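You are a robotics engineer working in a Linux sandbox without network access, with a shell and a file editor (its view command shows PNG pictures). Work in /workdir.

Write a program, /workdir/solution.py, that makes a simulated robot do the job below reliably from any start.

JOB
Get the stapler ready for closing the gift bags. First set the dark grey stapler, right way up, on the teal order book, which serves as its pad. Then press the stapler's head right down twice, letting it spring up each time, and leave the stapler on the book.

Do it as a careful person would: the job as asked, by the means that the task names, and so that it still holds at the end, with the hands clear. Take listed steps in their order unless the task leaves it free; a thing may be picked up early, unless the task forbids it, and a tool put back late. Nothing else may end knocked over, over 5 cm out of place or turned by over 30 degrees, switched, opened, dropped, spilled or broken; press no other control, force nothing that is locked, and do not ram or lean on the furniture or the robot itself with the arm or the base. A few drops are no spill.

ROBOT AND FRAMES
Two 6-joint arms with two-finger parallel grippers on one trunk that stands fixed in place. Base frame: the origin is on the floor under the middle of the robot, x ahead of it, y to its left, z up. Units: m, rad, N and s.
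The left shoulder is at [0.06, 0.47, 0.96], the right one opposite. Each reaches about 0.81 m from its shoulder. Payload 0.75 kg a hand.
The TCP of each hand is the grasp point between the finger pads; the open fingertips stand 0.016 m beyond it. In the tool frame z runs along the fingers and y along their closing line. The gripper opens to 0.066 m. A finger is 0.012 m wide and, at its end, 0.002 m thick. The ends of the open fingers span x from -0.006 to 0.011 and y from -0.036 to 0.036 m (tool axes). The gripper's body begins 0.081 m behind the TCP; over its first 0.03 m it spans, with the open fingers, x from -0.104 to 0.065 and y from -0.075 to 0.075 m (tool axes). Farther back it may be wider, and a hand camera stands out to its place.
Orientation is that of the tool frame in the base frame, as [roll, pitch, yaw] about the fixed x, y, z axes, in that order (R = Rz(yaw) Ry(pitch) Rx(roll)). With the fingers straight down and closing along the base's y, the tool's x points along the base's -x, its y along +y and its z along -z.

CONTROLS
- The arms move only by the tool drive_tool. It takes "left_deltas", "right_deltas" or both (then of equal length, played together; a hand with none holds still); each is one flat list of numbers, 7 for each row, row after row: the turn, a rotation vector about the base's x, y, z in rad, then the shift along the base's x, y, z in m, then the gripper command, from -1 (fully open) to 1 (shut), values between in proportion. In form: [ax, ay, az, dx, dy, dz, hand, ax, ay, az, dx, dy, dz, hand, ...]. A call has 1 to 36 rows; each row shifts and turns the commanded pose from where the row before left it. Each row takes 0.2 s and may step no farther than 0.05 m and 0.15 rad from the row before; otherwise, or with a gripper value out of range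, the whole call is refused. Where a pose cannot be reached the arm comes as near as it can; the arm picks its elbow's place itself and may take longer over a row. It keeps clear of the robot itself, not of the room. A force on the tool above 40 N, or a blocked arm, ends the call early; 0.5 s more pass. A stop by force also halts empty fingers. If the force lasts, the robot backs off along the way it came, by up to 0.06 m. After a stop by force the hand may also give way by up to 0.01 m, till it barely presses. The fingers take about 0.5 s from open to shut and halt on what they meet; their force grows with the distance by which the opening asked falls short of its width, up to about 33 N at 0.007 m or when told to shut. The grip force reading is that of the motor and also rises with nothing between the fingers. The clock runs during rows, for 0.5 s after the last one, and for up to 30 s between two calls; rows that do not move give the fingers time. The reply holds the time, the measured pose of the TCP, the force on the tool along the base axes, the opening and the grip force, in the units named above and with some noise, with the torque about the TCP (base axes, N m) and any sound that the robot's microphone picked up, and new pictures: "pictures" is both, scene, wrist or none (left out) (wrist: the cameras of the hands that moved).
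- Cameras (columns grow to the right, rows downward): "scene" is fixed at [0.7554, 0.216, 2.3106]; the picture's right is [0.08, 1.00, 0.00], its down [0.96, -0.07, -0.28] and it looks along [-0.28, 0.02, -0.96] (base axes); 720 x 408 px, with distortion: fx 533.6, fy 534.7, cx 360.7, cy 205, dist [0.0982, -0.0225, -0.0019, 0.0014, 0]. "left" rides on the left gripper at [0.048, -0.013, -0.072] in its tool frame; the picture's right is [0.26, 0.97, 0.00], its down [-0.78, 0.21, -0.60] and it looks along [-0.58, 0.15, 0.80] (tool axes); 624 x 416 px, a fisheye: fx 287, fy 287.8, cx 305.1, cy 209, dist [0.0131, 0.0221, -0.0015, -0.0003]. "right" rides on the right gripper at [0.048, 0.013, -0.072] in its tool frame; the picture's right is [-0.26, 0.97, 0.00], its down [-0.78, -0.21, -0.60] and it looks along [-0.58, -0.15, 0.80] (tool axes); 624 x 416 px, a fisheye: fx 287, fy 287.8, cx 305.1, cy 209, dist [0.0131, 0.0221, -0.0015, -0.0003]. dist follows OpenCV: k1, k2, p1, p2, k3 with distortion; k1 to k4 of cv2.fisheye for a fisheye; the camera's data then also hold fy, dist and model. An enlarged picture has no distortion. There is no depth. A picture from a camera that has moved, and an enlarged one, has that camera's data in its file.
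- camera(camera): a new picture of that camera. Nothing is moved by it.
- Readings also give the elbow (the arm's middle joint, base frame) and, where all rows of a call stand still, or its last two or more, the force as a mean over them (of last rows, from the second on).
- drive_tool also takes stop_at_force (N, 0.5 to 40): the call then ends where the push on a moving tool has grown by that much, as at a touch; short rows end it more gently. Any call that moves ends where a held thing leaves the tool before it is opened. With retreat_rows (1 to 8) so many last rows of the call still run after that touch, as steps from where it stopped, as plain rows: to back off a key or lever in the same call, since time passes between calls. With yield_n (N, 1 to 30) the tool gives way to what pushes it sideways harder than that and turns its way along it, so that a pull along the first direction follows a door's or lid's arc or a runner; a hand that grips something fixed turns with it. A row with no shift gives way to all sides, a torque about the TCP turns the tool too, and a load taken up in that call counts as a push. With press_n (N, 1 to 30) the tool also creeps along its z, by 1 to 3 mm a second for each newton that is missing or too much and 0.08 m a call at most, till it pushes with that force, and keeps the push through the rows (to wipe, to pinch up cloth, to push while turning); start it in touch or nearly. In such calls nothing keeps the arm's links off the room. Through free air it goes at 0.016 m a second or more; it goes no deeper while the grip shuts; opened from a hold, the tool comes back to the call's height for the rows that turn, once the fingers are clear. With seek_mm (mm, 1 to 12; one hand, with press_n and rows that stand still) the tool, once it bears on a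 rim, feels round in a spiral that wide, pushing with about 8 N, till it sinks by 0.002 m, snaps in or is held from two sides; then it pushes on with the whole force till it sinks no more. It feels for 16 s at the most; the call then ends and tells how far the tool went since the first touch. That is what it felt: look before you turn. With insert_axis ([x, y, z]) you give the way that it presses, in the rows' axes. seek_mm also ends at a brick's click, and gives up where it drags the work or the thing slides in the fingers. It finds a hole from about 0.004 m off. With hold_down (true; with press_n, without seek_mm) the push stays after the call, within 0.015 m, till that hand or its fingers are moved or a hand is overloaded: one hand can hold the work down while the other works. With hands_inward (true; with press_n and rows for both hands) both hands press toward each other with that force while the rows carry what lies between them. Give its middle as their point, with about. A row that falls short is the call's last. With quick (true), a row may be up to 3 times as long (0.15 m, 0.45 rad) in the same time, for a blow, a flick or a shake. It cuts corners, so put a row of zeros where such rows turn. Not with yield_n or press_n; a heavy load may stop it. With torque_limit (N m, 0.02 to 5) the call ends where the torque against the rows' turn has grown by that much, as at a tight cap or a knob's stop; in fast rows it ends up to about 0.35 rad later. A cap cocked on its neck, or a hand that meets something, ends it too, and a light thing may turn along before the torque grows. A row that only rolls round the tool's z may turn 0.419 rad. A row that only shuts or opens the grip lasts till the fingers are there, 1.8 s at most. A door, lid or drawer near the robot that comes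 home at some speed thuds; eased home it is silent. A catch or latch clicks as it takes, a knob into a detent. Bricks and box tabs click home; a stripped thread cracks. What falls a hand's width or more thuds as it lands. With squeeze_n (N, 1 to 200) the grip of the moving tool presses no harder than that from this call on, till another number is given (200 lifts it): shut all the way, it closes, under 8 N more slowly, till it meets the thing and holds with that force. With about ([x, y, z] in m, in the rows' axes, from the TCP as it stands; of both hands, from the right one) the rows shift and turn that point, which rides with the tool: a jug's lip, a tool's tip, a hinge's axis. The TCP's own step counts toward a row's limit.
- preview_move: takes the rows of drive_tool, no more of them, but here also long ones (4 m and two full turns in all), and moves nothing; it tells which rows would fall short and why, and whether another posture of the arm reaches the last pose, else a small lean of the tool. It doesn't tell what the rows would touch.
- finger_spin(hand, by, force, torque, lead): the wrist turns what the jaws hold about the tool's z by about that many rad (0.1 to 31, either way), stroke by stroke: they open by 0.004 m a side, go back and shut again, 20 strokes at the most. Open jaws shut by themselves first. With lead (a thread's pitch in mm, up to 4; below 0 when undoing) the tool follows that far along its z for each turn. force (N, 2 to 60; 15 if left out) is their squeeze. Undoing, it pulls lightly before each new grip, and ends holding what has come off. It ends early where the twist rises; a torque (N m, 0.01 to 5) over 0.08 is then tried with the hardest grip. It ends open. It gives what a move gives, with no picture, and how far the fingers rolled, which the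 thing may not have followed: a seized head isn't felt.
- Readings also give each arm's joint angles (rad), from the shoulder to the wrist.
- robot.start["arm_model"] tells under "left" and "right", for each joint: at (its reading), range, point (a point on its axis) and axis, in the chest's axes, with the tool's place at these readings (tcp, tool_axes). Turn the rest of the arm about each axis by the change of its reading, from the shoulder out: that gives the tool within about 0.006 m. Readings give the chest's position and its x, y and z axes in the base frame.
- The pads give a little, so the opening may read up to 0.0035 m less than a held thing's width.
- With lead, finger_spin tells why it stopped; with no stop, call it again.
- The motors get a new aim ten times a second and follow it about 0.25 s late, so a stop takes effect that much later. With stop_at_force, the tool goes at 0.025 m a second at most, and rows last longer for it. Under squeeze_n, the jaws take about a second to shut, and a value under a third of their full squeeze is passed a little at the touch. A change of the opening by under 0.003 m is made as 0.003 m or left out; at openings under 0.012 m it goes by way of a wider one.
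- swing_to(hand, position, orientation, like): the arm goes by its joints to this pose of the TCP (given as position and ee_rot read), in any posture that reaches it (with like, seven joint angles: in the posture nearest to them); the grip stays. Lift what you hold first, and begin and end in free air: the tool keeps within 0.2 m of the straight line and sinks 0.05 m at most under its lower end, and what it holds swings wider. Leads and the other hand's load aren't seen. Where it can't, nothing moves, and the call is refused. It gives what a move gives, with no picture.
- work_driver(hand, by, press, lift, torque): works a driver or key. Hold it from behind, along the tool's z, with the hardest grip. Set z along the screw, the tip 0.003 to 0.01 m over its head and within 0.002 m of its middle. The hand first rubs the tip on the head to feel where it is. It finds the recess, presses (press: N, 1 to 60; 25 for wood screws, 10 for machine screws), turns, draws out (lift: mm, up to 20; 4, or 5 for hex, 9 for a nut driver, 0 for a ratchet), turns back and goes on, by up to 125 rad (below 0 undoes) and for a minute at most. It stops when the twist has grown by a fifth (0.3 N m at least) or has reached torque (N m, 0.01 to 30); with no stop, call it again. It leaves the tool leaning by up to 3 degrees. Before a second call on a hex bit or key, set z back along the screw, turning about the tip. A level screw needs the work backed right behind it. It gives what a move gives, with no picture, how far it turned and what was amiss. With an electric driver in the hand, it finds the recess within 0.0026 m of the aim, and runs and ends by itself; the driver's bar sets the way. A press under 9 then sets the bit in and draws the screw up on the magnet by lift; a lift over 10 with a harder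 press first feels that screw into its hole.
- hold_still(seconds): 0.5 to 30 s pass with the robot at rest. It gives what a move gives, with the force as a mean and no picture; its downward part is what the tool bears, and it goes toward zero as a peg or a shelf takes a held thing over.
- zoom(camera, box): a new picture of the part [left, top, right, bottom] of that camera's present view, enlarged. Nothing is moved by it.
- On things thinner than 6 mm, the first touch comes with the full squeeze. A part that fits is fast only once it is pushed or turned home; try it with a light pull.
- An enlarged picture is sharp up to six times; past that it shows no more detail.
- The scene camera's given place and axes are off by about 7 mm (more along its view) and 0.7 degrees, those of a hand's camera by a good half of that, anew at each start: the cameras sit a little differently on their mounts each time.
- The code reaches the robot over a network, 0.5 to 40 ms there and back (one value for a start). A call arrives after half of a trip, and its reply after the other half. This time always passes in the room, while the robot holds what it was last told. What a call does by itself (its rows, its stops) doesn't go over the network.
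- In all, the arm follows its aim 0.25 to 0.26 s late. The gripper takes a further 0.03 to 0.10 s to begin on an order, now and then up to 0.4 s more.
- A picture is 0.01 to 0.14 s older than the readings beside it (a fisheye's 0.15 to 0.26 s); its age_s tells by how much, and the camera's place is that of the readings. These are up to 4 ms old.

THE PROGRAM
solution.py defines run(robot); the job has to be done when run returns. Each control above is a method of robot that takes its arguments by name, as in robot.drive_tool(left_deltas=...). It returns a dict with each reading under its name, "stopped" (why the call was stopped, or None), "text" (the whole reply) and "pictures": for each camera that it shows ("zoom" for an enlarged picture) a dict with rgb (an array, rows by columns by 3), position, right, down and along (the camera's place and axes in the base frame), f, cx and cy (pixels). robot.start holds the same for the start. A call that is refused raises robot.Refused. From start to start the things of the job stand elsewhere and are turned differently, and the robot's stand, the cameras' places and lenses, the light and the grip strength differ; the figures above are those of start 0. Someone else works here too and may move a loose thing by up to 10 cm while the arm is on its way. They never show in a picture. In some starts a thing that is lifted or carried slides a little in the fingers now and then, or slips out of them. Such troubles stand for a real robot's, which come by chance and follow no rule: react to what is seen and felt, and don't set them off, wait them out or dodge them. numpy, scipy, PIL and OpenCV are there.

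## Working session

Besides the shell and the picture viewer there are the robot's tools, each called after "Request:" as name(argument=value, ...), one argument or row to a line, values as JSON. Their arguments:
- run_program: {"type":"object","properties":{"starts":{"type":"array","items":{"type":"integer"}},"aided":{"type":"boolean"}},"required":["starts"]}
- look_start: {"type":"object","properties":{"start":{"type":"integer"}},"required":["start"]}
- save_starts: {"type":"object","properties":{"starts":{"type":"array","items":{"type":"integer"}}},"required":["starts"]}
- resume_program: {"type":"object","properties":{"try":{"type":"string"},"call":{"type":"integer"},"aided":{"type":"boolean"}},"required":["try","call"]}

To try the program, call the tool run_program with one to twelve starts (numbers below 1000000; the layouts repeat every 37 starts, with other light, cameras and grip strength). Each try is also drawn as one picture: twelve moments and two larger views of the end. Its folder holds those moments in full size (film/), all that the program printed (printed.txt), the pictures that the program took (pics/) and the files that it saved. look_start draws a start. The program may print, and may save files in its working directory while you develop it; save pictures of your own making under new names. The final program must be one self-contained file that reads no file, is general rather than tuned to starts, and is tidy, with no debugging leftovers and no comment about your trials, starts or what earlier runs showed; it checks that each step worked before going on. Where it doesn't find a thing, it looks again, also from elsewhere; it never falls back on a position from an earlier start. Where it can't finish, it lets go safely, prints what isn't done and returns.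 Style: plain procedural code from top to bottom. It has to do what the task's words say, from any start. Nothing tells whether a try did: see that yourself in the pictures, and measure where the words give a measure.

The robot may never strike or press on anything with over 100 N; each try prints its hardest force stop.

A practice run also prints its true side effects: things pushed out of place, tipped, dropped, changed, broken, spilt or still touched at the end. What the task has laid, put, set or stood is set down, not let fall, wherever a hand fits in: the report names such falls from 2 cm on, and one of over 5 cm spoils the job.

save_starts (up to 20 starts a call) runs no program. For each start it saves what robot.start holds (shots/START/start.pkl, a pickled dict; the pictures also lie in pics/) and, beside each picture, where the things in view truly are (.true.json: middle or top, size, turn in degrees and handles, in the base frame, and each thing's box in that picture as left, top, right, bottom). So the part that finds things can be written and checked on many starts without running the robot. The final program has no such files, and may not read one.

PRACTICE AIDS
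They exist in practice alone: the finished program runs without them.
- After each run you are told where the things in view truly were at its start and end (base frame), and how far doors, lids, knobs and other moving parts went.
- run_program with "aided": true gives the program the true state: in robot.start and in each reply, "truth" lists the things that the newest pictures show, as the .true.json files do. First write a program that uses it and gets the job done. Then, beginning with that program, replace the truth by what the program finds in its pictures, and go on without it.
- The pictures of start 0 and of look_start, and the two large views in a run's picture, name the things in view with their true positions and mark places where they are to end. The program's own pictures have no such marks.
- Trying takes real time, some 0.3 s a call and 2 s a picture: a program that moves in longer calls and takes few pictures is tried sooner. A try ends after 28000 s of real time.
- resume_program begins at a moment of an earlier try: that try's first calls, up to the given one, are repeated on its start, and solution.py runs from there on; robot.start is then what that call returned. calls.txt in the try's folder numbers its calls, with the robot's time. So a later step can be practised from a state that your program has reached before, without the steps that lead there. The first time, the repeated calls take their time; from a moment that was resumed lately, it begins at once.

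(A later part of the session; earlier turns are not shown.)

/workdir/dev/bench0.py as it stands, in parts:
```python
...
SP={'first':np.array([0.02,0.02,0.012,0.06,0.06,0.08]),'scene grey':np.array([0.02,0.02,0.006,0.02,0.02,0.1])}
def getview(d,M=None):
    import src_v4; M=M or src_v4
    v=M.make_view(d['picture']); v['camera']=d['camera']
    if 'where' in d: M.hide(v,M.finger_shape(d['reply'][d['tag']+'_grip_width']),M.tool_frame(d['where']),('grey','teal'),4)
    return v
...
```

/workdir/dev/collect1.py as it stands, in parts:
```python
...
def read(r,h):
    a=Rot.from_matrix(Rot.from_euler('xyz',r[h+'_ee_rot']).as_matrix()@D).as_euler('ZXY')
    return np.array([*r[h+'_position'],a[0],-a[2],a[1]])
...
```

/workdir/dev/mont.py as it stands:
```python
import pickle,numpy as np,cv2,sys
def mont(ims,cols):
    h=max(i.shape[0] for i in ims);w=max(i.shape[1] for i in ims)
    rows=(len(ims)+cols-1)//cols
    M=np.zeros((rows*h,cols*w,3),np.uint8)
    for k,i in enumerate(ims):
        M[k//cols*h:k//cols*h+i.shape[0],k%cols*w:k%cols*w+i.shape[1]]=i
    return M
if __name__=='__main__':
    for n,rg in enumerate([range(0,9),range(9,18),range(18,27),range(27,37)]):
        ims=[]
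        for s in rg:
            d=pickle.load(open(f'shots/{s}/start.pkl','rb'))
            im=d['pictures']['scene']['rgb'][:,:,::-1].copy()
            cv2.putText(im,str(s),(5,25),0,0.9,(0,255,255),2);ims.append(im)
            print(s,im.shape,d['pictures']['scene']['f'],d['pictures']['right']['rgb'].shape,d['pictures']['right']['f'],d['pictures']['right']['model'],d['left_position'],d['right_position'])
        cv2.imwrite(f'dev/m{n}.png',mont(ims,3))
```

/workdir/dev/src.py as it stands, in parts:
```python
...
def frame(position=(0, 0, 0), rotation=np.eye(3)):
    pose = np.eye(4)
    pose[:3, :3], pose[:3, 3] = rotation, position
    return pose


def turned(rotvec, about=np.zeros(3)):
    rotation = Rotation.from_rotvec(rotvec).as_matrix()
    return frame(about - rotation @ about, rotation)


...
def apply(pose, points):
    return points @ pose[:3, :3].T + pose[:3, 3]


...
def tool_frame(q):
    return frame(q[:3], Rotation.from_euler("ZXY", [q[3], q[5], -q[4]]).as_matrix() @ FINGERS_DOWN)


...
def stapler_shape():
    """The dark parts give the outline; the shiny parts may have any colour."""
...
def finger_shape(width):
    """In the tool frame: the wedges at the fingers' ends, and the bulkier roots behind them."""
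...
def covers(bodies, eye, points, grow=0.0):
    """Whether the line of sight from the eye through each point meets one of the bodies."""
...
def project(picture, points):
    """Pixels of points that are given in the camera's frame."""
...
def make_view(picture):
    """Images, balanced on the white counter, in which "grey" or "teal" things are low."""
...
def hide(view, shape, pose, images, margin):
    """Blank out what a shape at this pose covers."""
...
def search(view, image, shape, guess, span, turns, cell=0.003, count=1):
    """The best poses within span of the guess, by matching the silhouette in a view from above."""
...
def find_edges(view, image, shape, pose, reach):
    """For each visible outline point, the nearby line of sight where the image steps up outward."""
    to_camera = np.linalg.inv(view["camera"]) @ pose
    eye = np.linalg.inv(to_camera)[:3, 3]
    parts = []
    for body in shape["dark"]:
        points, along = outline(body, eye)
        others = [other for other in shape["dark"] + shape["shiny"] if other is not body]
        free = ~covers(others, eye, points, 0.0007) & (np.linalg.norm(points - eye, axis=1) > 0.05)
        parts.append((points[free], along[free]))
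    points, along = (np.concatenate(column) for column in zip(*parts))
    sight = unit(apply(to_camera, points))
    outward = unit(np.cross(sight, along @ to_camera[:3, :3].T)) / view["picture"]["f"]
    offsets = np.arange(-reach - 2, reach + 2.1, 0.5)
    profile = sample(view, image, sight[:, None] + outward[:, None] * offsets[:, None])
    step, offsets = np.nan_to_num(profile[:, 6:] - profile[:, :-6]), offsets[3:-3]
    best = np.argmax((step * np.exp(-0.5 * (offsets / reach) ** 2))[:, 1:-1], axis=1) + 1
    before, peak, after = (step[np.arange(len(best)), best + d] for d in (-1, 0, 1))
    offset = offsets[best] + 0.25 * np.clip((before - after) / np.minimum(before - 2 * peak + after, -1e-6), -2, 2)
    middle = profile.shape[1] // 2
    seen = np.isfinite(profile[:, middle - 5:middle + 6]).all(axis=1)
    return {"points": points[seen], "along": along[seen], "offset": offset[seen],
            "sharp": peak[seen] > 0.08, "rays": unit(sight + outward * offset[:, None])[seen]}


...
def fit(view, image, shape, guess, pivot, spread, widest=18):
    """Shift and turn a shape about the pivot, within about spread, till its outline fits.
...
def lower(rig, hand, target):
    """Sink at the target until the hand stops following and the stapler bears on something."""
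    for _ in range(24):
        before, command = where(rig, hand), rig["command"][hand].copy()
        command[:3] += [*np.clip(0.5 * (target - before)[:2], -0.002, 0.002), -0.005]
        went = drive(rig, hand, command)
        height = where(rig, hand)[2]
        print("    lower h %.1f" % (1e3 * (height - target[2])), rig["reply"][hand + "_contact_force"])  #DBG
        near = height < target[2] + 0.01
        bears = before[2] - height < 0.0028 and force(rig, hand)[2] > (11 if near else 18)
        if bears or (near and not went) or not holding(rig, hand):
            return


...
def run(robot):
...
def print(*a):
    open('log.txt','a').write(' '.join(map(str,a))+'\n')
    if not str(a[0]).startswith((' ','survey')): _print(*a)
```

View /workdir/dev/v.png

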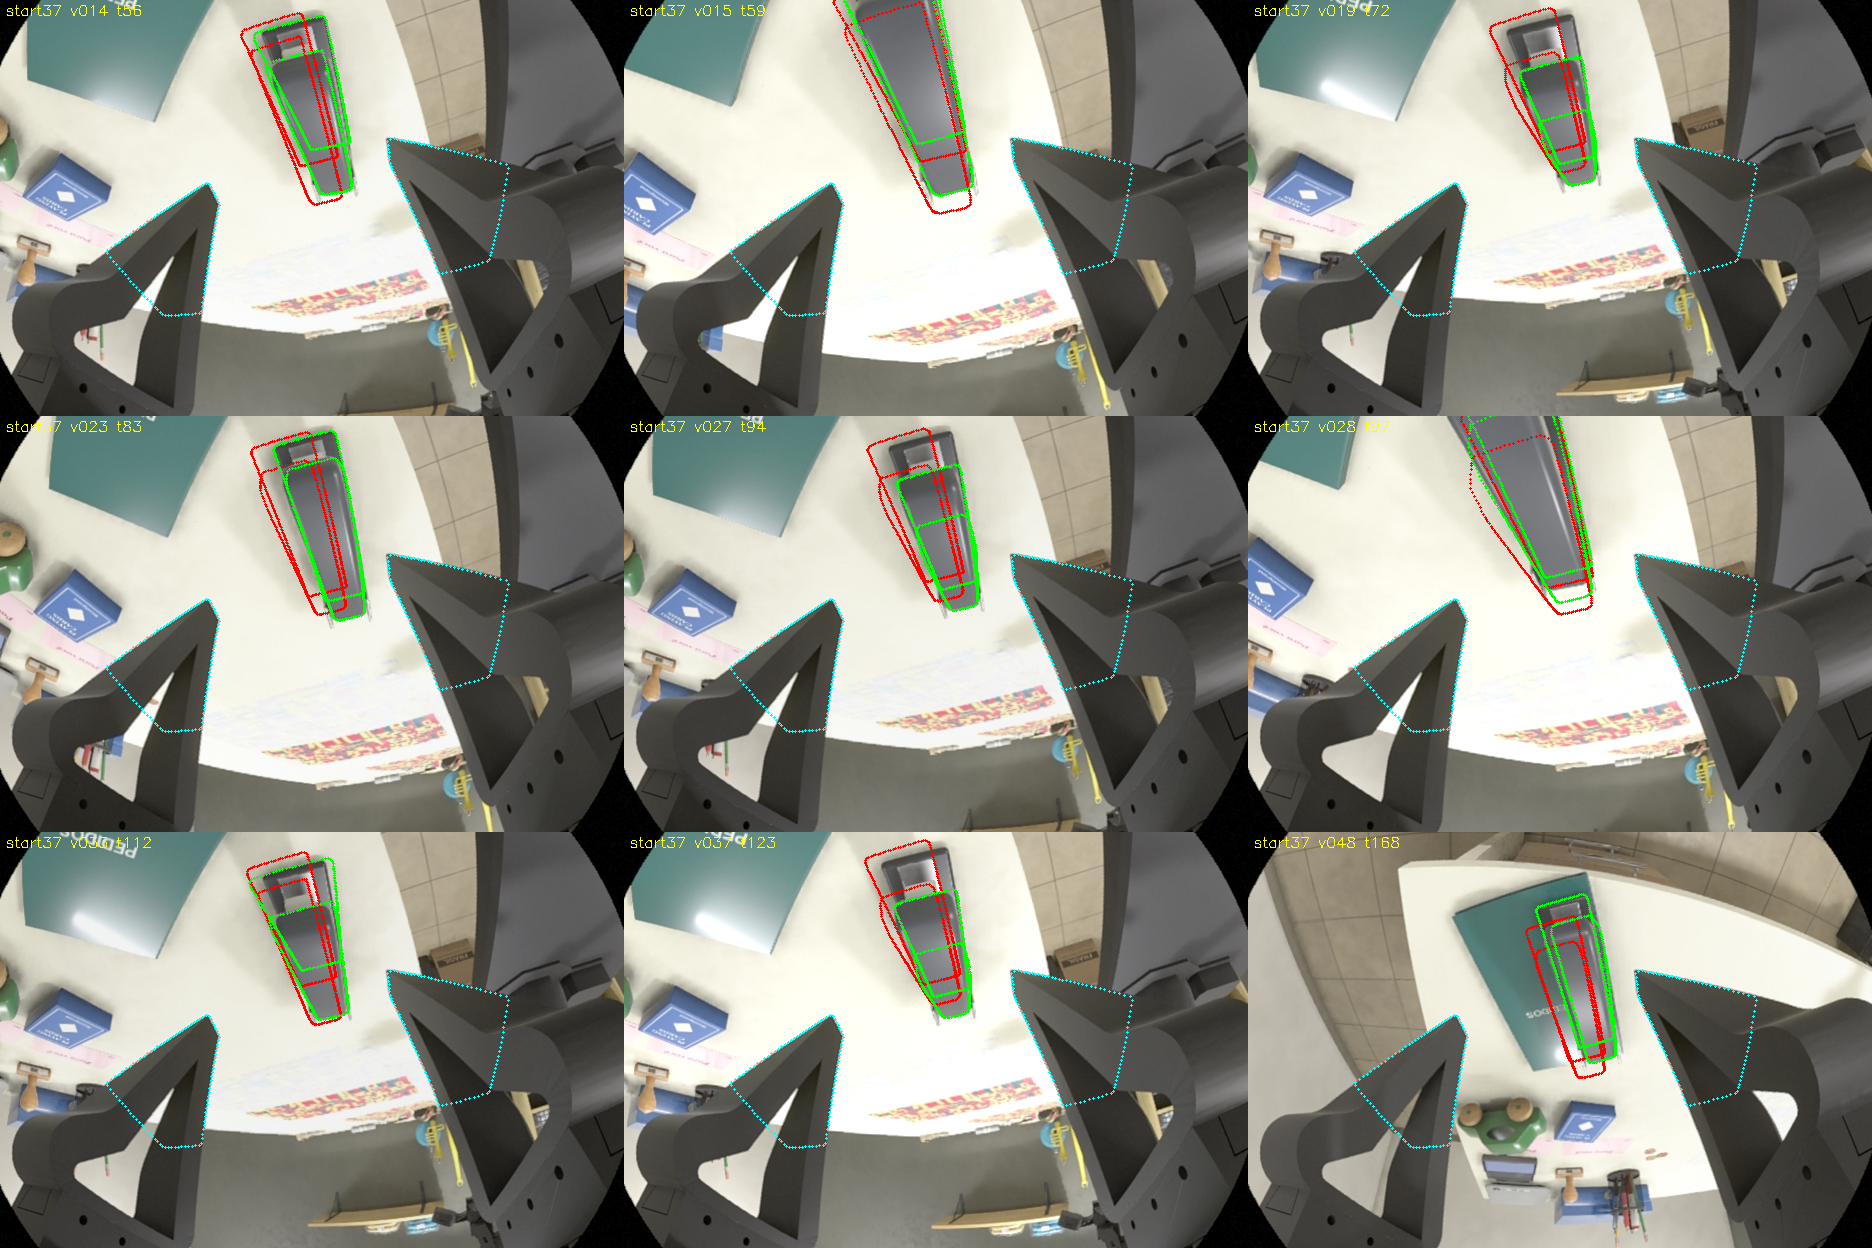

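```bash
cd /workdir && cat > dev/ev.py <<'E'
import sys,pickle,numpy as np,cv2
sys.path.insert(0,'dev')
import src
from mont import mont
def load(f):
    d=pickle.load(open(f,'rb'))
    view=src.make_view(d['picture']); view['camera']=d['camera']
    if 'where' in d: src.hide(view,src.finger_shape(d['reply'][d['tag']+'_grip_width']),src.tool_frame(d['where']),('grey','teal'),4)
    return d,view
if __name__=='__main__':
  ims=[]
  for a in sys.argv[1:]:
    if '_' in a: run='runs/'+a; continue
    d,view=load('%s/v%03d.pkl'%(run,int(a)))
    g=view['grey']; im=np.dstack([np.clip(np.nan_to_num(g)*255,0,255).astype(np.uint8)]*3); im[np.isnan(g)]=(200,0,200)
    im=cv2.resize(im,None,fx=2,fy=2)
    pose=d['fits'][0][2]; e=src.find_edges(view,'grey',src.stapler_shape(),pose,4)
    px=src.project(view['picture'],src.apply(np.linalg.inv(view['camera'])@pose,e['points']))
    for p,s,o in zip(px,e['sharp'],e['offset']): cv2.circle(im,(int(2*p[0]),int(2*p[1])),1,(0,255,0) if s and abs(o)<2 else (0,0,255),-1)
    c=int(np.clip(2*np.median(px[:,0]),230,1018)); im=im[:620,c-230:c+230].copy(); cv2.putText(im,run[5:]+' '+a,(5,15),0,0.5,(0,0,255),1); ims.append(im)
  cv2.imwrite('dev/v.png',mont(ims,4))
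E
python3 dev/ev.py 020_start37 14 19 23 48 020_start63 20 29 020_start71 4 7;  grep -v "lower\|push\|scene" runs/020_start63/log.txt | cut -c1-130 | sed -n 12,45p
```

```text
  placed ([0.404, 0.039, 0.938], -179.0, 3, 0.92) 0.1 ([0.501, -0.061], -35.0) 0.0284
survey margin -148.0 ([0.402, 0.042, 0.937], -180.0, 0, 0.92) -0.0 ([0.501, -0.061], -35.0) 48.4
  plan direct 0.82 ('right', (0, np.float64(0.6108652381980153), 0)) 5648
  plan relay 1.71 ('left', (3.141592653589793, np.float64(0.3490658503988659), 0)) [0.405      0.0375     0.92       1.57079633]
  v015 first        8.3  -0.7   8.0   0.2  -2.0   2.1 sh 1.00 n 215 o 1.37 
  v016 again       -3.2  -5.5   4.5   0.1  -0.8  -1.5 sh 0.37 n 71  
The stapler could not be taken where it had been seen; looking again.
survey margin -191.3 ([0.416, 0.134, 0.937], -179.0, 0, 0.92) -0.0 ([0.501, -0.061], -35.0) 65.9
  plan direct 3.10 ('right', (0, np.float64(0.8203047484373349), 0.024)) 5646
  plan relay 1.77 ('left', (3.141592653589793, np.float64(0.3490658503988659), 0)) [0.405      0.0375     0.92       1.57079633]
  v020 first        2.2  -3.7  10.3  -6.6   9.6   1.1 sh 0.84 n 194 o 0.04 
  v021 again        0.4  -2.6  -5.2   2.2  -0.1  -1.1 sh 0.49 n 89  
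The stapler could not be taken where it had been seen; looking again.
survey margin -191.2 ([0.416, 0.134, 0.937], -179.0, 0, 0.92) -0.0 ([0.501, -0.061], -35.0) 81.5
  plan direct 3.10 ('right', (0, np.float64(0.8203047484373349), 0.024)) 5634
  plan relay 1.82 ('left', (3.141592653589793, np.float64(0.17453292519943295), 0)) [0.405      0.0625     0.92       1.57079633]
  v025 first      -13.6   6.1  11.7   1.1  -5.7   1.8 sh 0.94 n 83 o 0.33 
The stapler could not be taken where it had been seen; looking again.
survey margin -191.2 ([0.416, 0.134, 0.937], -179.0, 0, 0.92) -0.0 ([0.501, -0.061], -35.0) 92.0
  plan direct 3.10 ('right', (0, np.float64(0.8203047484373349), 0.024)) 5648
  plan relay 1.87 ('left', (3.141592653589793, np.float64(0.4886921905584123), 0)) [0.405      0.0375     0.92       1.57079633]
  v029 first      -20.4  -5.0  22.0  -1.5  -5.0   3.4 sh 0.80 n 148 o 0.07 
The stapler could not be taken where it had been seen; looking again.
survey margin -191.2 ([0.416, 0.134, 0.937], -179.0, 0, 0.92) -0.0 ([0.501, -0.061], -35.0) 103.3
  plan direct 3.10 ('right', (0, np.float64(0.8203047484373349), 0.024)) 5604
  plan relay 2.03 ('left', (3.141592653589793, np.float64(0.6108652381980153), 0)) [0.405      0.0375     0.92       1.57079633]
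  v033 first       -6.4  -8.8  22.7   3.9   5.5   3.6 sh 1.00 n 212 o 1.01 
  v034 again        3.3  -2.3   0.9   0.8  -0.3   0.3 sh 0.99 n 152  
  v035 again        2.2  -1.0  -0.1   0.1  -0.6   0.9 sh 0.98 n 85  
  v036 again        1.5  -0.5   0.1  -0.6   0.1   1.2 sh 0.86 n 72  
  grasp err [ 1.1 -2.4  0.9 -1.2  0.  -0.3] [-90.  35.  -0.] 0.449
  v037 held         0.7  -1.0   0.8  -1.8  -0.7  -0.9 sh 0.97 n 61  ([0.42, 0.132, 0.971], -179.0, 0, 0.953) -0.0 ([0.501, -0.061]
  v038 held         0.8   1.6  -5.1   1.1   0.1   0.1 sh 0.97 n 58  ([0.412, 0.038, 0.964], -178.0, 3, 0.942) -0.0 ([0.501, -0.061
  placed ([0.411, 0.037, 0.937], -179.0, 0, 0.92) 0.1 ([0.501, -0.061], -35.0) 0.0284
```

View /workdir/dev/v.png

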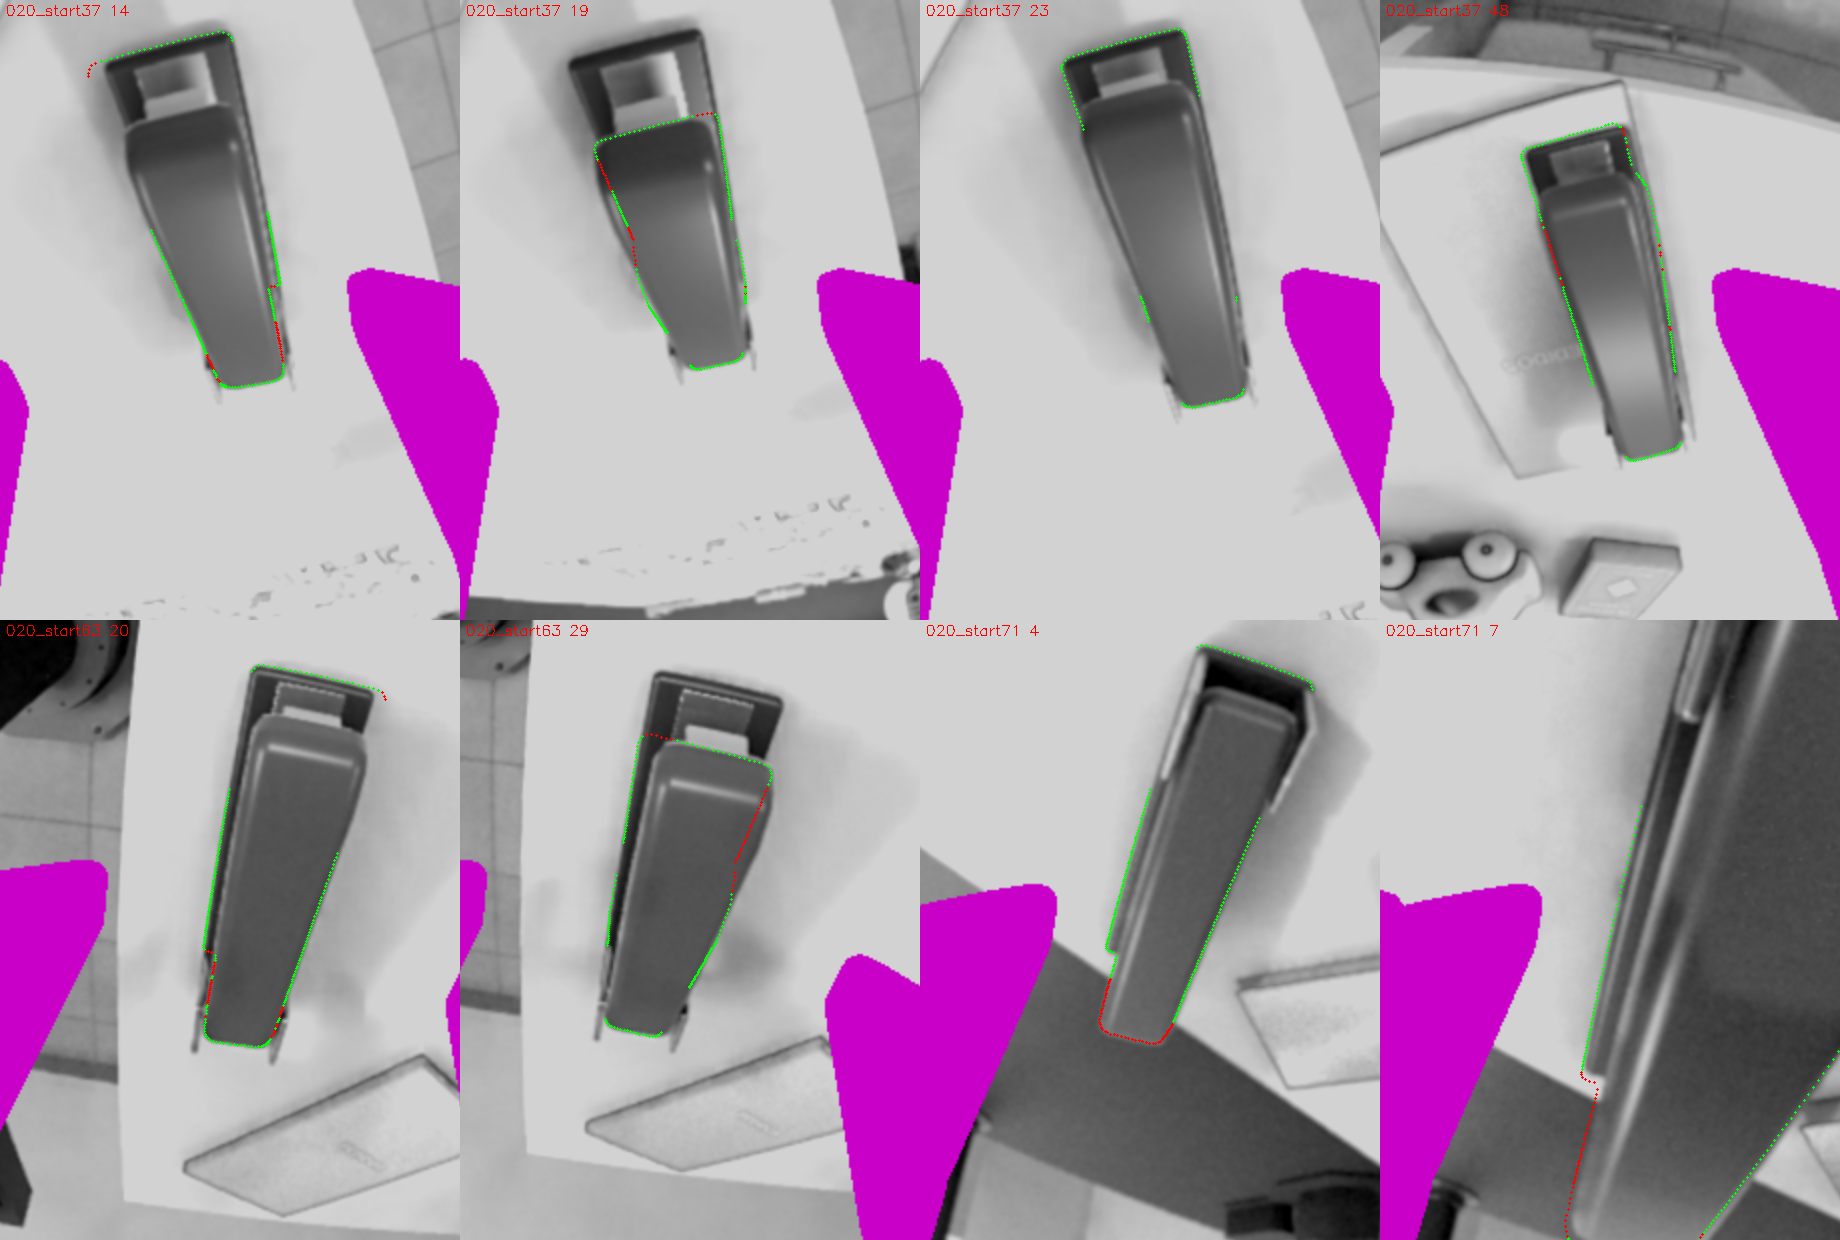

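```bash
cd /workdir && cat dev/bench0.py; echo ------; cat dev/bench3.py
```

```text
# reference poses for all saved views, by heavy multi-start
import os; os.environ['OMP_NUM_THREADS']='1'; os.environ['OPENBLAS_NUM_THREADS']='1'
import sys,glob,pickle,numpy as np,cv2
cv2.setNumThreads(1)
sys.path.insert(0,'dev')
from src_v4 import *
import builtins; print=builtins.print
from multiprocessing import Pool
SP={'first':np.array([0.02,0.02,0.012,0.06,0.06,0.08]),'scene grey':np.array([0.02,0.02,0.006,0.02,0.02,0.1])}
def getview(d,M=None):
    import src_v4; M=M or src_v4
    v=M.make_view(d['picture']); v['camera']=d['camera']
    if 'where' in d: M.hide(v,M.finger_shape(d['reply'][d['tag']+'_grip_width']),M.tool_frame(d['where']),('grey','teal'),4)
    return v
def one(f):
    d=pickle.load(open(f,'rb')); T={t['name']:t for t in d['truth'] or []}
    if 'dark grey stapler' not in T: return None
    S=T['dark grey stapler']
    fs=[x for x in d.get('fits',[]) if x[0]=='first' or (x[0]=='scene grey' and d['tag']=='zoom')]
    if not fs: return None
    tag,g=fs[0][:2]; g=g.copy(); hd=np.radians(S['yaw']-90)
    if np.linalg.norm(g[:2,3]-S['centre'][:2])>0.06: return None
    if tag!='first': g[2,3]=COUNTER+BOOK_THICK/2
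    if abs(wrap(heading_of(g)-hd))>1.6: g=g@turned((0,0,np.pi))
    if abs(wrap(heading_of(g)-hd))>0.35: return None
    v=getview(d); sh=stapler_shape(); piv=d['where'][:3] if tag=='first' else g[:3,3]; sp=SP[tag]
    st=search(v,'grey',sh,g,0.045,np.radians([-8,-4,0,4,8]),0.002)[0]
    rng=np.random.default_rng(0); R=[]
    for i in range(14):
        s0=st if i<2 else frame(rng.normal(size=3)*[0.003,0.003,0.005])@turned(rng.normal(size=3)*0.03,st[:3,3])@st
        seen,share,n=fit(v,'grey',sh,s0,piv,sp,(18,12,8,5,3) if i%2 else (8,6,4,3))
        tilt=np.degrees(np.arccos(min(1,seen[2,2])))
        R.append((misfit(v,'grey',sh,seen)+0.02*tilt,seen,share,n,tilt))
    R.sort(key=lambda r:r[0])
    return dict(f=f,tag=tag,guess=g,pivot=piv,ref=R[0][1],score=R[0][0],share=R[0][2],n=R[0][3],tilt=R[0][4])
if __name__=='__main__':
    old=pickle.load(open('dev/bench.pkl','rb')) if os.path.exists('dev/bench.pkl') else []
    done={r['f'].split('/')[1] for r in old}
    fs=[f for f in sorted(glob.glob('runs/00[8]*/v*.pkl')+glob.glob('runs/0[1-9]*/v*.pkl')) if f.split('/')[1] not in done and not f.startswith('runs/013')]
    with Pool(2) as p: R=old+[r for r in p.map(one,fs,chunksize=8) if r]
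    pickle.dump(R,open('dev/bench.pkl','wb'))
    for tag in SP:
        Q=[r for r in R if r['tag']==tag]; print(tag,len(Q),'tilt pct',np.round(np.percentile([r['tilt'] for r in Q],[50,90,100]),1),'dz',np.round(1e3*np.percentile([r['ref'][2,3]-r['guess'][2,3] for r in Q],[0,10,50,90,100])))
        for r in sorted(Q,key=lambda r:-r['score'])[:8]: print('  ',r['f'][5:-4],'%.2f sh %.2f n %d tilt %.0f'%(r['score'],r['share'],r['n'],r['tilt']))
------
from bench0 import *
import src
B=pickle.load(open('dev/bench.pkl','rb')); sh=stapler_shape(); K=np.array([[0.058,0,0.054],[0,0,0.034]])
def one1(r):
    d=pickle.load(open(r['f'],'rb')); v=getview(d,src)
    return [tuple(src.locate(v,'grey',sh,r['guess']@turned((0,0,e)),r['pivot'],SP[r['tag']],0.045 if r['tag']=='first' else 0.025)) for e in (0,np.pi)]
if __name__=='__main__':
    with Pool(2) as p: R=p.map(one1,B,chunksize=4)
    pickle.dump(R,open('dev/bench3.pkl','wb'))
    for b,(a,w) in zip(B,R):
        E=apply(np.linalg.inv(b['ref']),apply(a[0],K))-K; e=1e3*np.linalg.norm(E[:,:3 if b['tag']=='first' else 2],axis=1).max()
        if e>6 or a[1]<0.8 or w[3]-a[3]<0.05: print(b['f'][5:-4],b['tag'][:5],'err',np.round(1e3*E[0]),'sh %.2f mis %.2f tilt %.0f | wrong %.2f | ref %.2f t%.0f'%(a[1],a[3],np.degrees(np.arccos(min(1,a[0][2,2]))),w[3],b['score'],b['tilt']))
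```

```bash
cd /workdir && cp dev/src.py dev/src_v5.py && python3 - <<'E'
import re
s=open('dev/bench0.py').read()
s=s.replace("s0=st if i<2 else frame(rng.normal(size=3)*[0.003,0.003,0.005])@turned(rng.normal(size=3)*0.03,st[:3,3])@st","s0=st if i<2 else frame(rng.normal(size=3)*[0.003,0.003,0.005])@turned(rng.normal(size=3)*0.03,st[:3,3])@st@frame((rng.uniform(-.025,.025),0,0))")
s=s.replace("range(14)","range(24)")
open('dev/bench0.py','w').write(s)
E
time python3 dev/bench0.py; time python3 dev/bench3.py
```

```text
first 207 tilt pct [ 3.5  6.8 14.8] dz [-43.  -9.  -1.  10.  23.]
   018_start46/v026 1.39 sh 0.69 n 113 tilt 5
   020_start62/v073 1.30 sh 0.73 n 171 tilt 13
   020_start62/v043 1.27 sh 0.65 n 93 tilt 3
   020_start62/v083 1.24 sh 0.73 n 156 tilt 11
   018_start37/v036 1.24 sh 0.81 n 186 tilt 15
   020_start62/v053 1.24 sh 0.76 n 164 tilt 12
   020_start62/v093 1.12 sh 0.76 n 142 tilt 10
   020_start71/v027 1.05 sh 0.76 n 102 tilt 5
scene grey 250 tilt pct [0.8 1.8 5.3] dz [-26. -13.  -0.  14.  23.]
   020_start62/v106 1.57 sh 0.57 n 137 tilt 1
   020_start62/v026 1.57 sh 0.63 n 147 tilt 4
   020_start62/v116 1.57 sh 0.57 n 138 tilt 0
   020_start62/v046 1.57 sh 0.57 n 138 tilt 0
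   020_start62/v096 1.57 sh 0.58 n 140 tilt 0
   020_start62/v056 1.57 sh 0.58 n 139 tilt 0
   020_start62/v036 1.57 sh 0.57 n 137 tilt 1
   020_start62/v076 1.57 sh 0.57 n 136 tilt 0
008_start1/v004 first err [-16.   0.   7.] sh 0.98 mis 0.61 tilt 4 | wrong 1.20 | ref 0.69 t3
011_start26/v024 first err [ 1. -1. -5.] sh 0.97 mis 0.61 tilt 3 | wrong 0.78 | ref 0.41 t1
011_start26/v033 scene err [ 0.  0. -2.] sh 1.00 mis 0.28 tilt 1 | wrong 0.32 | ref 0.29 t1
012_start52/v024 first err [ 2.  3. -9.] sh 0.99 mis 0.36 tilt 6 | wrong 1.13 | ref 0.35 t4
012_start66/v015 first err [-8.  0.  2.] sh 0.99 mis 0.27 tilt 3 | wrong 1.27 | ref 0.66 t1
014_start40/v004 first err [10.  0. -2.] sh 0.90 mis 0.83 tilt 7 | wrong 1.73 | ref 0.65 t8
016_start58/v024 first err [-2.  5.  6.] sh 0.93 mis 0.76 tilt 7 | wrong 1.38 | ref 0.64 t7
018_start37/v036 first err [-3.  4. 18.] sh 0.81 mis 1.12 tilt 19 | wrong 1.41 | ref 1.24 t15
018_start46/v013 scene err [32.  1. 10.] sh 0.58 mis 1.49 tilt 1 | wrong 2.19 | ref 0.19 t0
018_start46/v026 first err [ 22.   4. -13.] sh 0.98 mis 0.38 tilt 3 | wrong 1.58 | ref 1.39 t5
018_start48/v047 first err [-4.  2. -3.] sh 0.93 mis 0.68 tilt 5 | wrong 1.44 | ref 0.63 t3
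018_start48/v055 first err [-4.  1. -2.] sh 0.95 mis 0.64 tilt 6 | wrong 1.40 | ref 0.63 t3
018_start49/v002 scene err [-0.  0.  0.] sh 0.99 mis 0.28 tilt 0 | wrong 0.25 | ref 0.22 t0
018_start50/v007 scene err [-0. -0. -1.] sh 0.99 mis 0.16 tilt 0 | wrong 0.17 | ref 0.14 t0
018_start50/v009 first err [ 7. -1. -9.] sh 0.92 mis 0.77 tilt 4 | wrong 1.05 | ref 0.61 t3
018_start51/v004 first err [ 6. -0. -2.] sh 0.98 mis 0.30 tilt 3 | wrong 1.30 | ref 0.18 t3
018_start51/v030 first err [-10.   0.   2.] sh 0.99 mis 0.25 tilt 3 | wrong 1.11 | ref 0.59 t2
018_start55/v024 first err [-2.  3.  6.] sh 0.99 mis 0.51 tilt 5 | wrong 0.57 | ref 0.35 t4
020_start37/v014 first err [-26.  -3.   8.] sh 0.84 mis 1.05 tilt 7 | wrong 0.98 | ref 0.25 t4
020_start37/v019 first err [-34.  -2.   4.] sh 0.86 mis 1.07 tilt 6 | wrong 1.26 | ref 0.25 t4
020_start37/v027 first err [-26.  -3.   7.] sh 0.84 mis 1.03 tilt 7 | wrong 1.02 | ref 0.25 t4
020_start37/v033 first err [-36.  -2.   5.] sh 0.84 mis 1.10 tilt 7 | wrong 1.07 | ref 0.28 t4
020_start37/v037 first err [-34.  -2.   4.] sh 0.88 mis 1.02 tilt 6 | wrong 1.18 | ref 0.30 t4
020_start37/v048 first err [ -2.  -5. -17.] sh 0.86 mis 1.01 tilt 4 | wrong 1.29 | ref 0.74 t9
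020_start59/v012 scene err [ 0. -0. -1.] sh 0.98 mis 0.36 tilt 0 | wrong 0.39 | ref 0.26 t1
020_start59/v019 scene err [ 0. -0. -2.] sh 0.99 mis 0.37 tilt 0 | wrong 0.39 | ref 0.28 t1
020_start62/v026 scene err [ 1.  1. -7.] sh 0.90 mis 0.65 tilt 2 | wrong 1.51 | ref 1.57 t4
020_start62/v036 scene err [ 0. -1.  3.] sh 0.52 mis 1.68 tilt 0 | wrong 1.64 | ref 1.57 t1
020_start62/v043 first err [-1.  0.  4.] sh 0.67 mis 1.37 tilt 3 | wrong 2.06 | ref 1.27 t3
020_start62/v046 scene err [-0. -0.  1.] sh 0.53 mis 1.69 tilt 0 | wrong 1.64 | ref 1.57 t0
020_start62/v053 first err [ -7.  -5. -27.] sh 0.58 mis 1.51 tilt 4 | wrong 1.48 | ref 1.24 t12
020_start62/v056 scene err [-1. -1.  4.] sh 0.53 mis 1.68 tilt 0 | wrong 1.64 | ref 1.57 t0
020_start62/v063 first err [ 10. -55.  46.] sh 0.28 mis 2.37 tilt 2 | wrong 1.71 | ref 1.00 t5
020_start62/v066 scene err [-1. -1.  4.] sh 0.53 mis 1.68 tilt 0 | wrong 1.66 | ref 1.56 t0
020_start62/v073 first err [ 19.  -6. -24.] sh 0.63 mis 1.41 tilt 3 | wrong 2.19 | ref 1.30 t13
020_start62/v076 scene err [-1. -1.  4.] sh 0.52 mis 1.69 tilt 0 | wrong 1.67 | ref 1.57 t0
020_start62/v083 first err [ -7.  -4. -32.] sh 0.55 mis 1.59 tilt 4 | wrong 1.33 | ref 1.24 t11
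020_start62/v086 scene err [-1. -1.  5.] sh 0.53 mis 1.69 tilt 0 | wrong 1.69 | ref 1.56 t0
020_start62/v093 first err [-41.  -8.   0.] sh 0.73 mis 1.22 tilt 9 | wrong 2.22 | ref 1.12 t10
020_start62/v096 scene err [-1. -1.  3.] sh 0.53 mis 1.67 tilt 0 | wrong 1.67 | ref 1.57 t0
020_start62/v103 first err [-36.  -7.   1.] sh 0.73 mis 1.21 tilt 10 | wrong 1.25 | ref 0.92 t10
020_start62/v106 scene err [ 0. -1.  3.] sh 0.53 mis 1.68 tilt 0 | wrong 1.67 | ref 1.57 t1
020_start62/v113 first err [ 13. -54.  40.] sh 0.41 mis 2.12 tilt 2 | wrong 1.71 | ref 1.00 t5
020_start62/v116 scene err [-1. -1.  4.] sh 0.53 mis 1.68 tilt 0 | wrong 1.67 | ref 1.57 t0
020_start63/v004 first err [-1.  5. 14.] sh 0.90 mis 0.76 tilt 6 | wrong 1.32 | ref 0.34 t8
020_start63/v020 first err [-19.   4.  12.] sh 0.84 mis 0.95 tilt 5 | wrong 0.91 | ref 0.31 t6
020_start63/v025 first err [-16.   3.  10.] sh 0.94 mis 0.75 tilt 6 | wrong 1.08 | ref 0.29 t6
020_start63/v029 first err [-24.   5.  11.] sh 0.80 mis 1.16 tilt 5 | wrong 1.23 | ref 0.31 t7
020_start63/v053 first err [ 2. -1. -5.] sh 0.96 mis 0.68 tilt 3 | wrong 1.02 | ref 0.45 t2
020_start65/v009 first err [-16.  -1.  -0.] sh 0.88 mis 0.94 tilt 8 | wrong 1.61 | ref 0.66 t6
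020_start65/v029 first err [-0.  0. -0.] sh 0.88 mis 0.86 tilt 8 | wrong 0.78 | ref 0.82 t9
020_start65/v037 first err [ 0. -0. -0.] sh 0.87 mis 0.90 tilt 7 | wrong 0.92 | ref 0.86 t8
020_start70/v021 first err [21.  0. -7.] sh 0.94 mis 0.72 tilt 9 | wrong 1.70 | ref 0.26 t0
020_start71/v002 scene err [-0.  0.  0.] sh 0.99 mis 0.38 tilt 0 | wrong 0.37 | ref 0.27 t0
020_start71/v004 first err [ 0. -0. -0.] sh 0.76 mis 0.85 tilt 2 | wrong 1.60 | ref 0.84 t2
020_start71/v025 first err [ 2. -4.  4.] sh 0.86 mis 0.98 tilt 4 | wrong 0.88 | ref 1.02 t5
020_start71/v027 first err [ 2.  1. 12.] sh 0.86 mis 1.00 tilt 6 | wrong 0.97 | ref 1.05 t5
real	1m24.793s
user	2m42.155s
sys	0m3.374s

real	2m46.284s
user	4m55.325s
sys	0m31.561s
```

```bash
cd /workdir && python3 - <<'E'
s=open('dev/src.py').read()
old='''        others = [other for other in shape["dark"] + shape["shiny"] if other is not body]
        free = ~covers(others, eye, points, 0.0007) & (np.linalg.norm(points - eye, axis=1) > 0.05)
'''
new='''        others = [other for other in shape["dark"] if other is not body]
        hidden = covers(others, eye, points) | covers(shape["shiny"], eye, points, 0.0007)
        free = ~hidden & (np.linalg.norm(points - eye, axis=1) > 0.05)
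'''
assert old in s
s=s.replace(old,new)
open('dev/src.py','w').write(s)
E
cat > dev/bench5.py <<'E'
from bench0 import *
import src
B=[b for b in pickle.load(open('dev/bench.pkl','rb')) if b['tag']=='first' and not (b['f'].startswith('runs/020_start62') and int(b['f'][-7:-4])>33)]; sh=stapler_shape(); K=np.array([[0.058,0,0.054],[0,0,0.034]])
def one1(r):
    d=pickle.load(open(r['f'],'rb')); v=getview(d,src); out={}
    turns=np.radians([-8,-4,0,4,8]); sp=SP['first']
    s0=src.search(v,'grey',sh,r['guess'],0.045,turns,0.002)[0]
    s1=src.search(v,'grey',sh,s0,0.01,turns/2,0.002)[0]
    for dx in (0,-0.02,0.02): out['x%d'%(1e3*dx)]=tuple(src.fit(v,'grey',sh,s1@frame((dx,0,0)),r['pivot'],sp))
    for dz in (-0.014,0.014):
        s2=src.search(v,'grey',sh,frame((0,0,dz))@s0,0.03,turns/2,0.002)[0]
        out['z%d'%(1e3*dz)]=tuple(src.fit(v,'grey',sh,s2,r['pivot'],sp))
    g=s1.copy(); g[:3,3]+=g[:3,0]*(g[:3,0]@(r['guess'][:3,3]-g[:3,3]))
    out['g']=tuple(src.fit(v,'grey',sh,g,r['pivot'],sp))
    return out
if __name__=='__main__':
    with Pool(2) as p: R=p.map(one1,B,chunksize=4)
    pickle.dump((B,R),open('dev/bench5.pkl','wb'))
E
time python3 dev/bench5.py; cat > dev/b5r.py <<'E'
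import pickle,numpy as np,sys
sys.path.insert(0,'dev')
import src
B,R=pickle.load(open('dev/bench5.pkl','rb'))
K=np.array([[0.058,0,0.054],[0,0,0.034]])
for keys in (['x0'],['x0','g'],['x0','x-20','x20'],['x0','z-14','z14'],['x0','x-20','x20','z-14','z14']):
    bad=[]
    for b,o in zip(B,R):
        best=min(o.values(),key=lambda r:r[3]); a=min((o[k] for k in keys),key=lambda r:r[3])
        e=1e3*np.linalg.norm(src.apply(best[0],K)-src.apply(a[0],K),axis=1).max()
        if e>6 and a[3]>best[3]+0.1: bad.append('%s:%.0f'%(b['f'][5:-4].replace('start','').replace('/v','.'),e))
    print(keys,len(bad),' '.join(bad))
for b,o in zip(B,R):
    k=min(o,key=lambda k:o[k][3]); best=o[k]
    if best[3]>0.7: print(b['f'][5:-4],k,'%.2f sh %.2f n %d'%(best[3],best[1],best[2]))
E
python3 dev/b5r.py
```

```text
['x0'] 17 008_6.004:8 008_6.012:13 011_26.024:8 014_40.004:26 016_58.024:7 018_37.024:28 018_37.036:16 020_37.014:27 020_37.019:34 020_37.027:27 020_37.033:36 020_37.037:34 020_63.020:34 020_63.029:26 020_63.053:7 020_70.021:21 020_71.026:21
['x0', 'g'] 6 011_26.024:8 016_58.024:7 018_37.036:16 020_63.020:14 020_63.053:7 020_71.026:21
['x0', 'x-20', 'x20'] 4 011_26.024:8 020_63.020:13 020_63.029:28 020_63.053:7
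['x0', 'z-14', 'z14'] 0 
['x0', 'x-20', 'x20', 'z-14', 'z14'] 0 
011_start26/v004 z14 0.70 sh 0.90 n 171
012_start58/v024 x-20 0.71 sh 0.94 n 188
014_start40/v004 g 0.97 sh 0.85 n 188
014_start40/v009 z14 0.88 sh 0.84 n 185
018_start48/v051 g 0.71 sh 0.93 n 216
018_start50/v009 x20 0.77 sh 0.92 n 185
020_start37/v048 x20 0.99 sh 0.86 n 173
020_start62/v028 x0 0.95 sh 0.81 n 187
020_start63/v004 z14 0.71 sh 0.86 n 143
020_start65/v029 g 0.79 sh 0.90 n 208
020_start65/v037 z14 0.79 sh 0.88 n 207
020_start67/v004 g 0.71 sh 0.93 n 180
020_start71/v004 x0 0.84 sh 0.76 n 169
020_start71/v025 g 0.98 sh 0.85 n 172
020_start71/v027 x0 0.99 sh 0.88 n 177
real	1m42.243s
user	3m5.835s
sys	0m14.880s
```

```bash
cd /workdir && cat > dev/b5v.py <<'E'
import sys,pickle,numpy as np,cv2
sys.path.insert(0,'dev')
import src
from ev import load
from mont import mont
B,R=pickle.load(open('dev/bench5.pkl','rb')); D={b['f'][5:-4]:(b,o) for b,o in zip(B,R)}
ims=[]
for k in sys.argv[1:]:
    b,o=D[k]; d,view=load(b['f']); pose=min((o[x] for x in ('x0','z-14','z14')),key=lambda r:r[3])[0]
    g=view['grey']; im=np.dstack([np.clip(np.nan_to_num(g)*255,0,255).astype(np.uint8)]*3); im[np.isnan(g)]=(200,0,200)
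    rgb=(255*(d['picture']['rgb'][:,:,::-1]/255.)**0.7).astype(np.uint8)
    im=cv2.resize(im,None,fx=1.5,fy=1.5); rgb=cv2.resize(rgb,None,fx=1.5,fy=1.5)
    e=src.find_edges(view,'grey',src.stapler_shape(),pose,4)
    px=src.project(view['picture'],src.apply(np.linalg.inv(view['camera'])@pose,e['points']))
    for p,s,o in zip(px,e['sharp'],e['offset']): cv2.circle(im,(int(1.5*p[0]),int(1.5*p[1])),1,(0,255,0) if s and abs(o)<2 else (0,0,255),-1)
    c=int(np.clip(1.5*np.median(px[:,0]),150,786)); im=np.hstack([im[:480,c-150:c+150],rgb[:480,c-150:c+150]]); cv2.putText(im,k,(5,15),0,0.5,(0,0,255),1); ims.append(im)
cv2.imwrite('dev/v.png',mont(ims,3))
E
python3 dev/b5v.py 014_start40/v004 020_start37/v048 020_start62/v028 020_start71/v025 020_start71/v027 020_start65/v029
```

```text
(no output)
```

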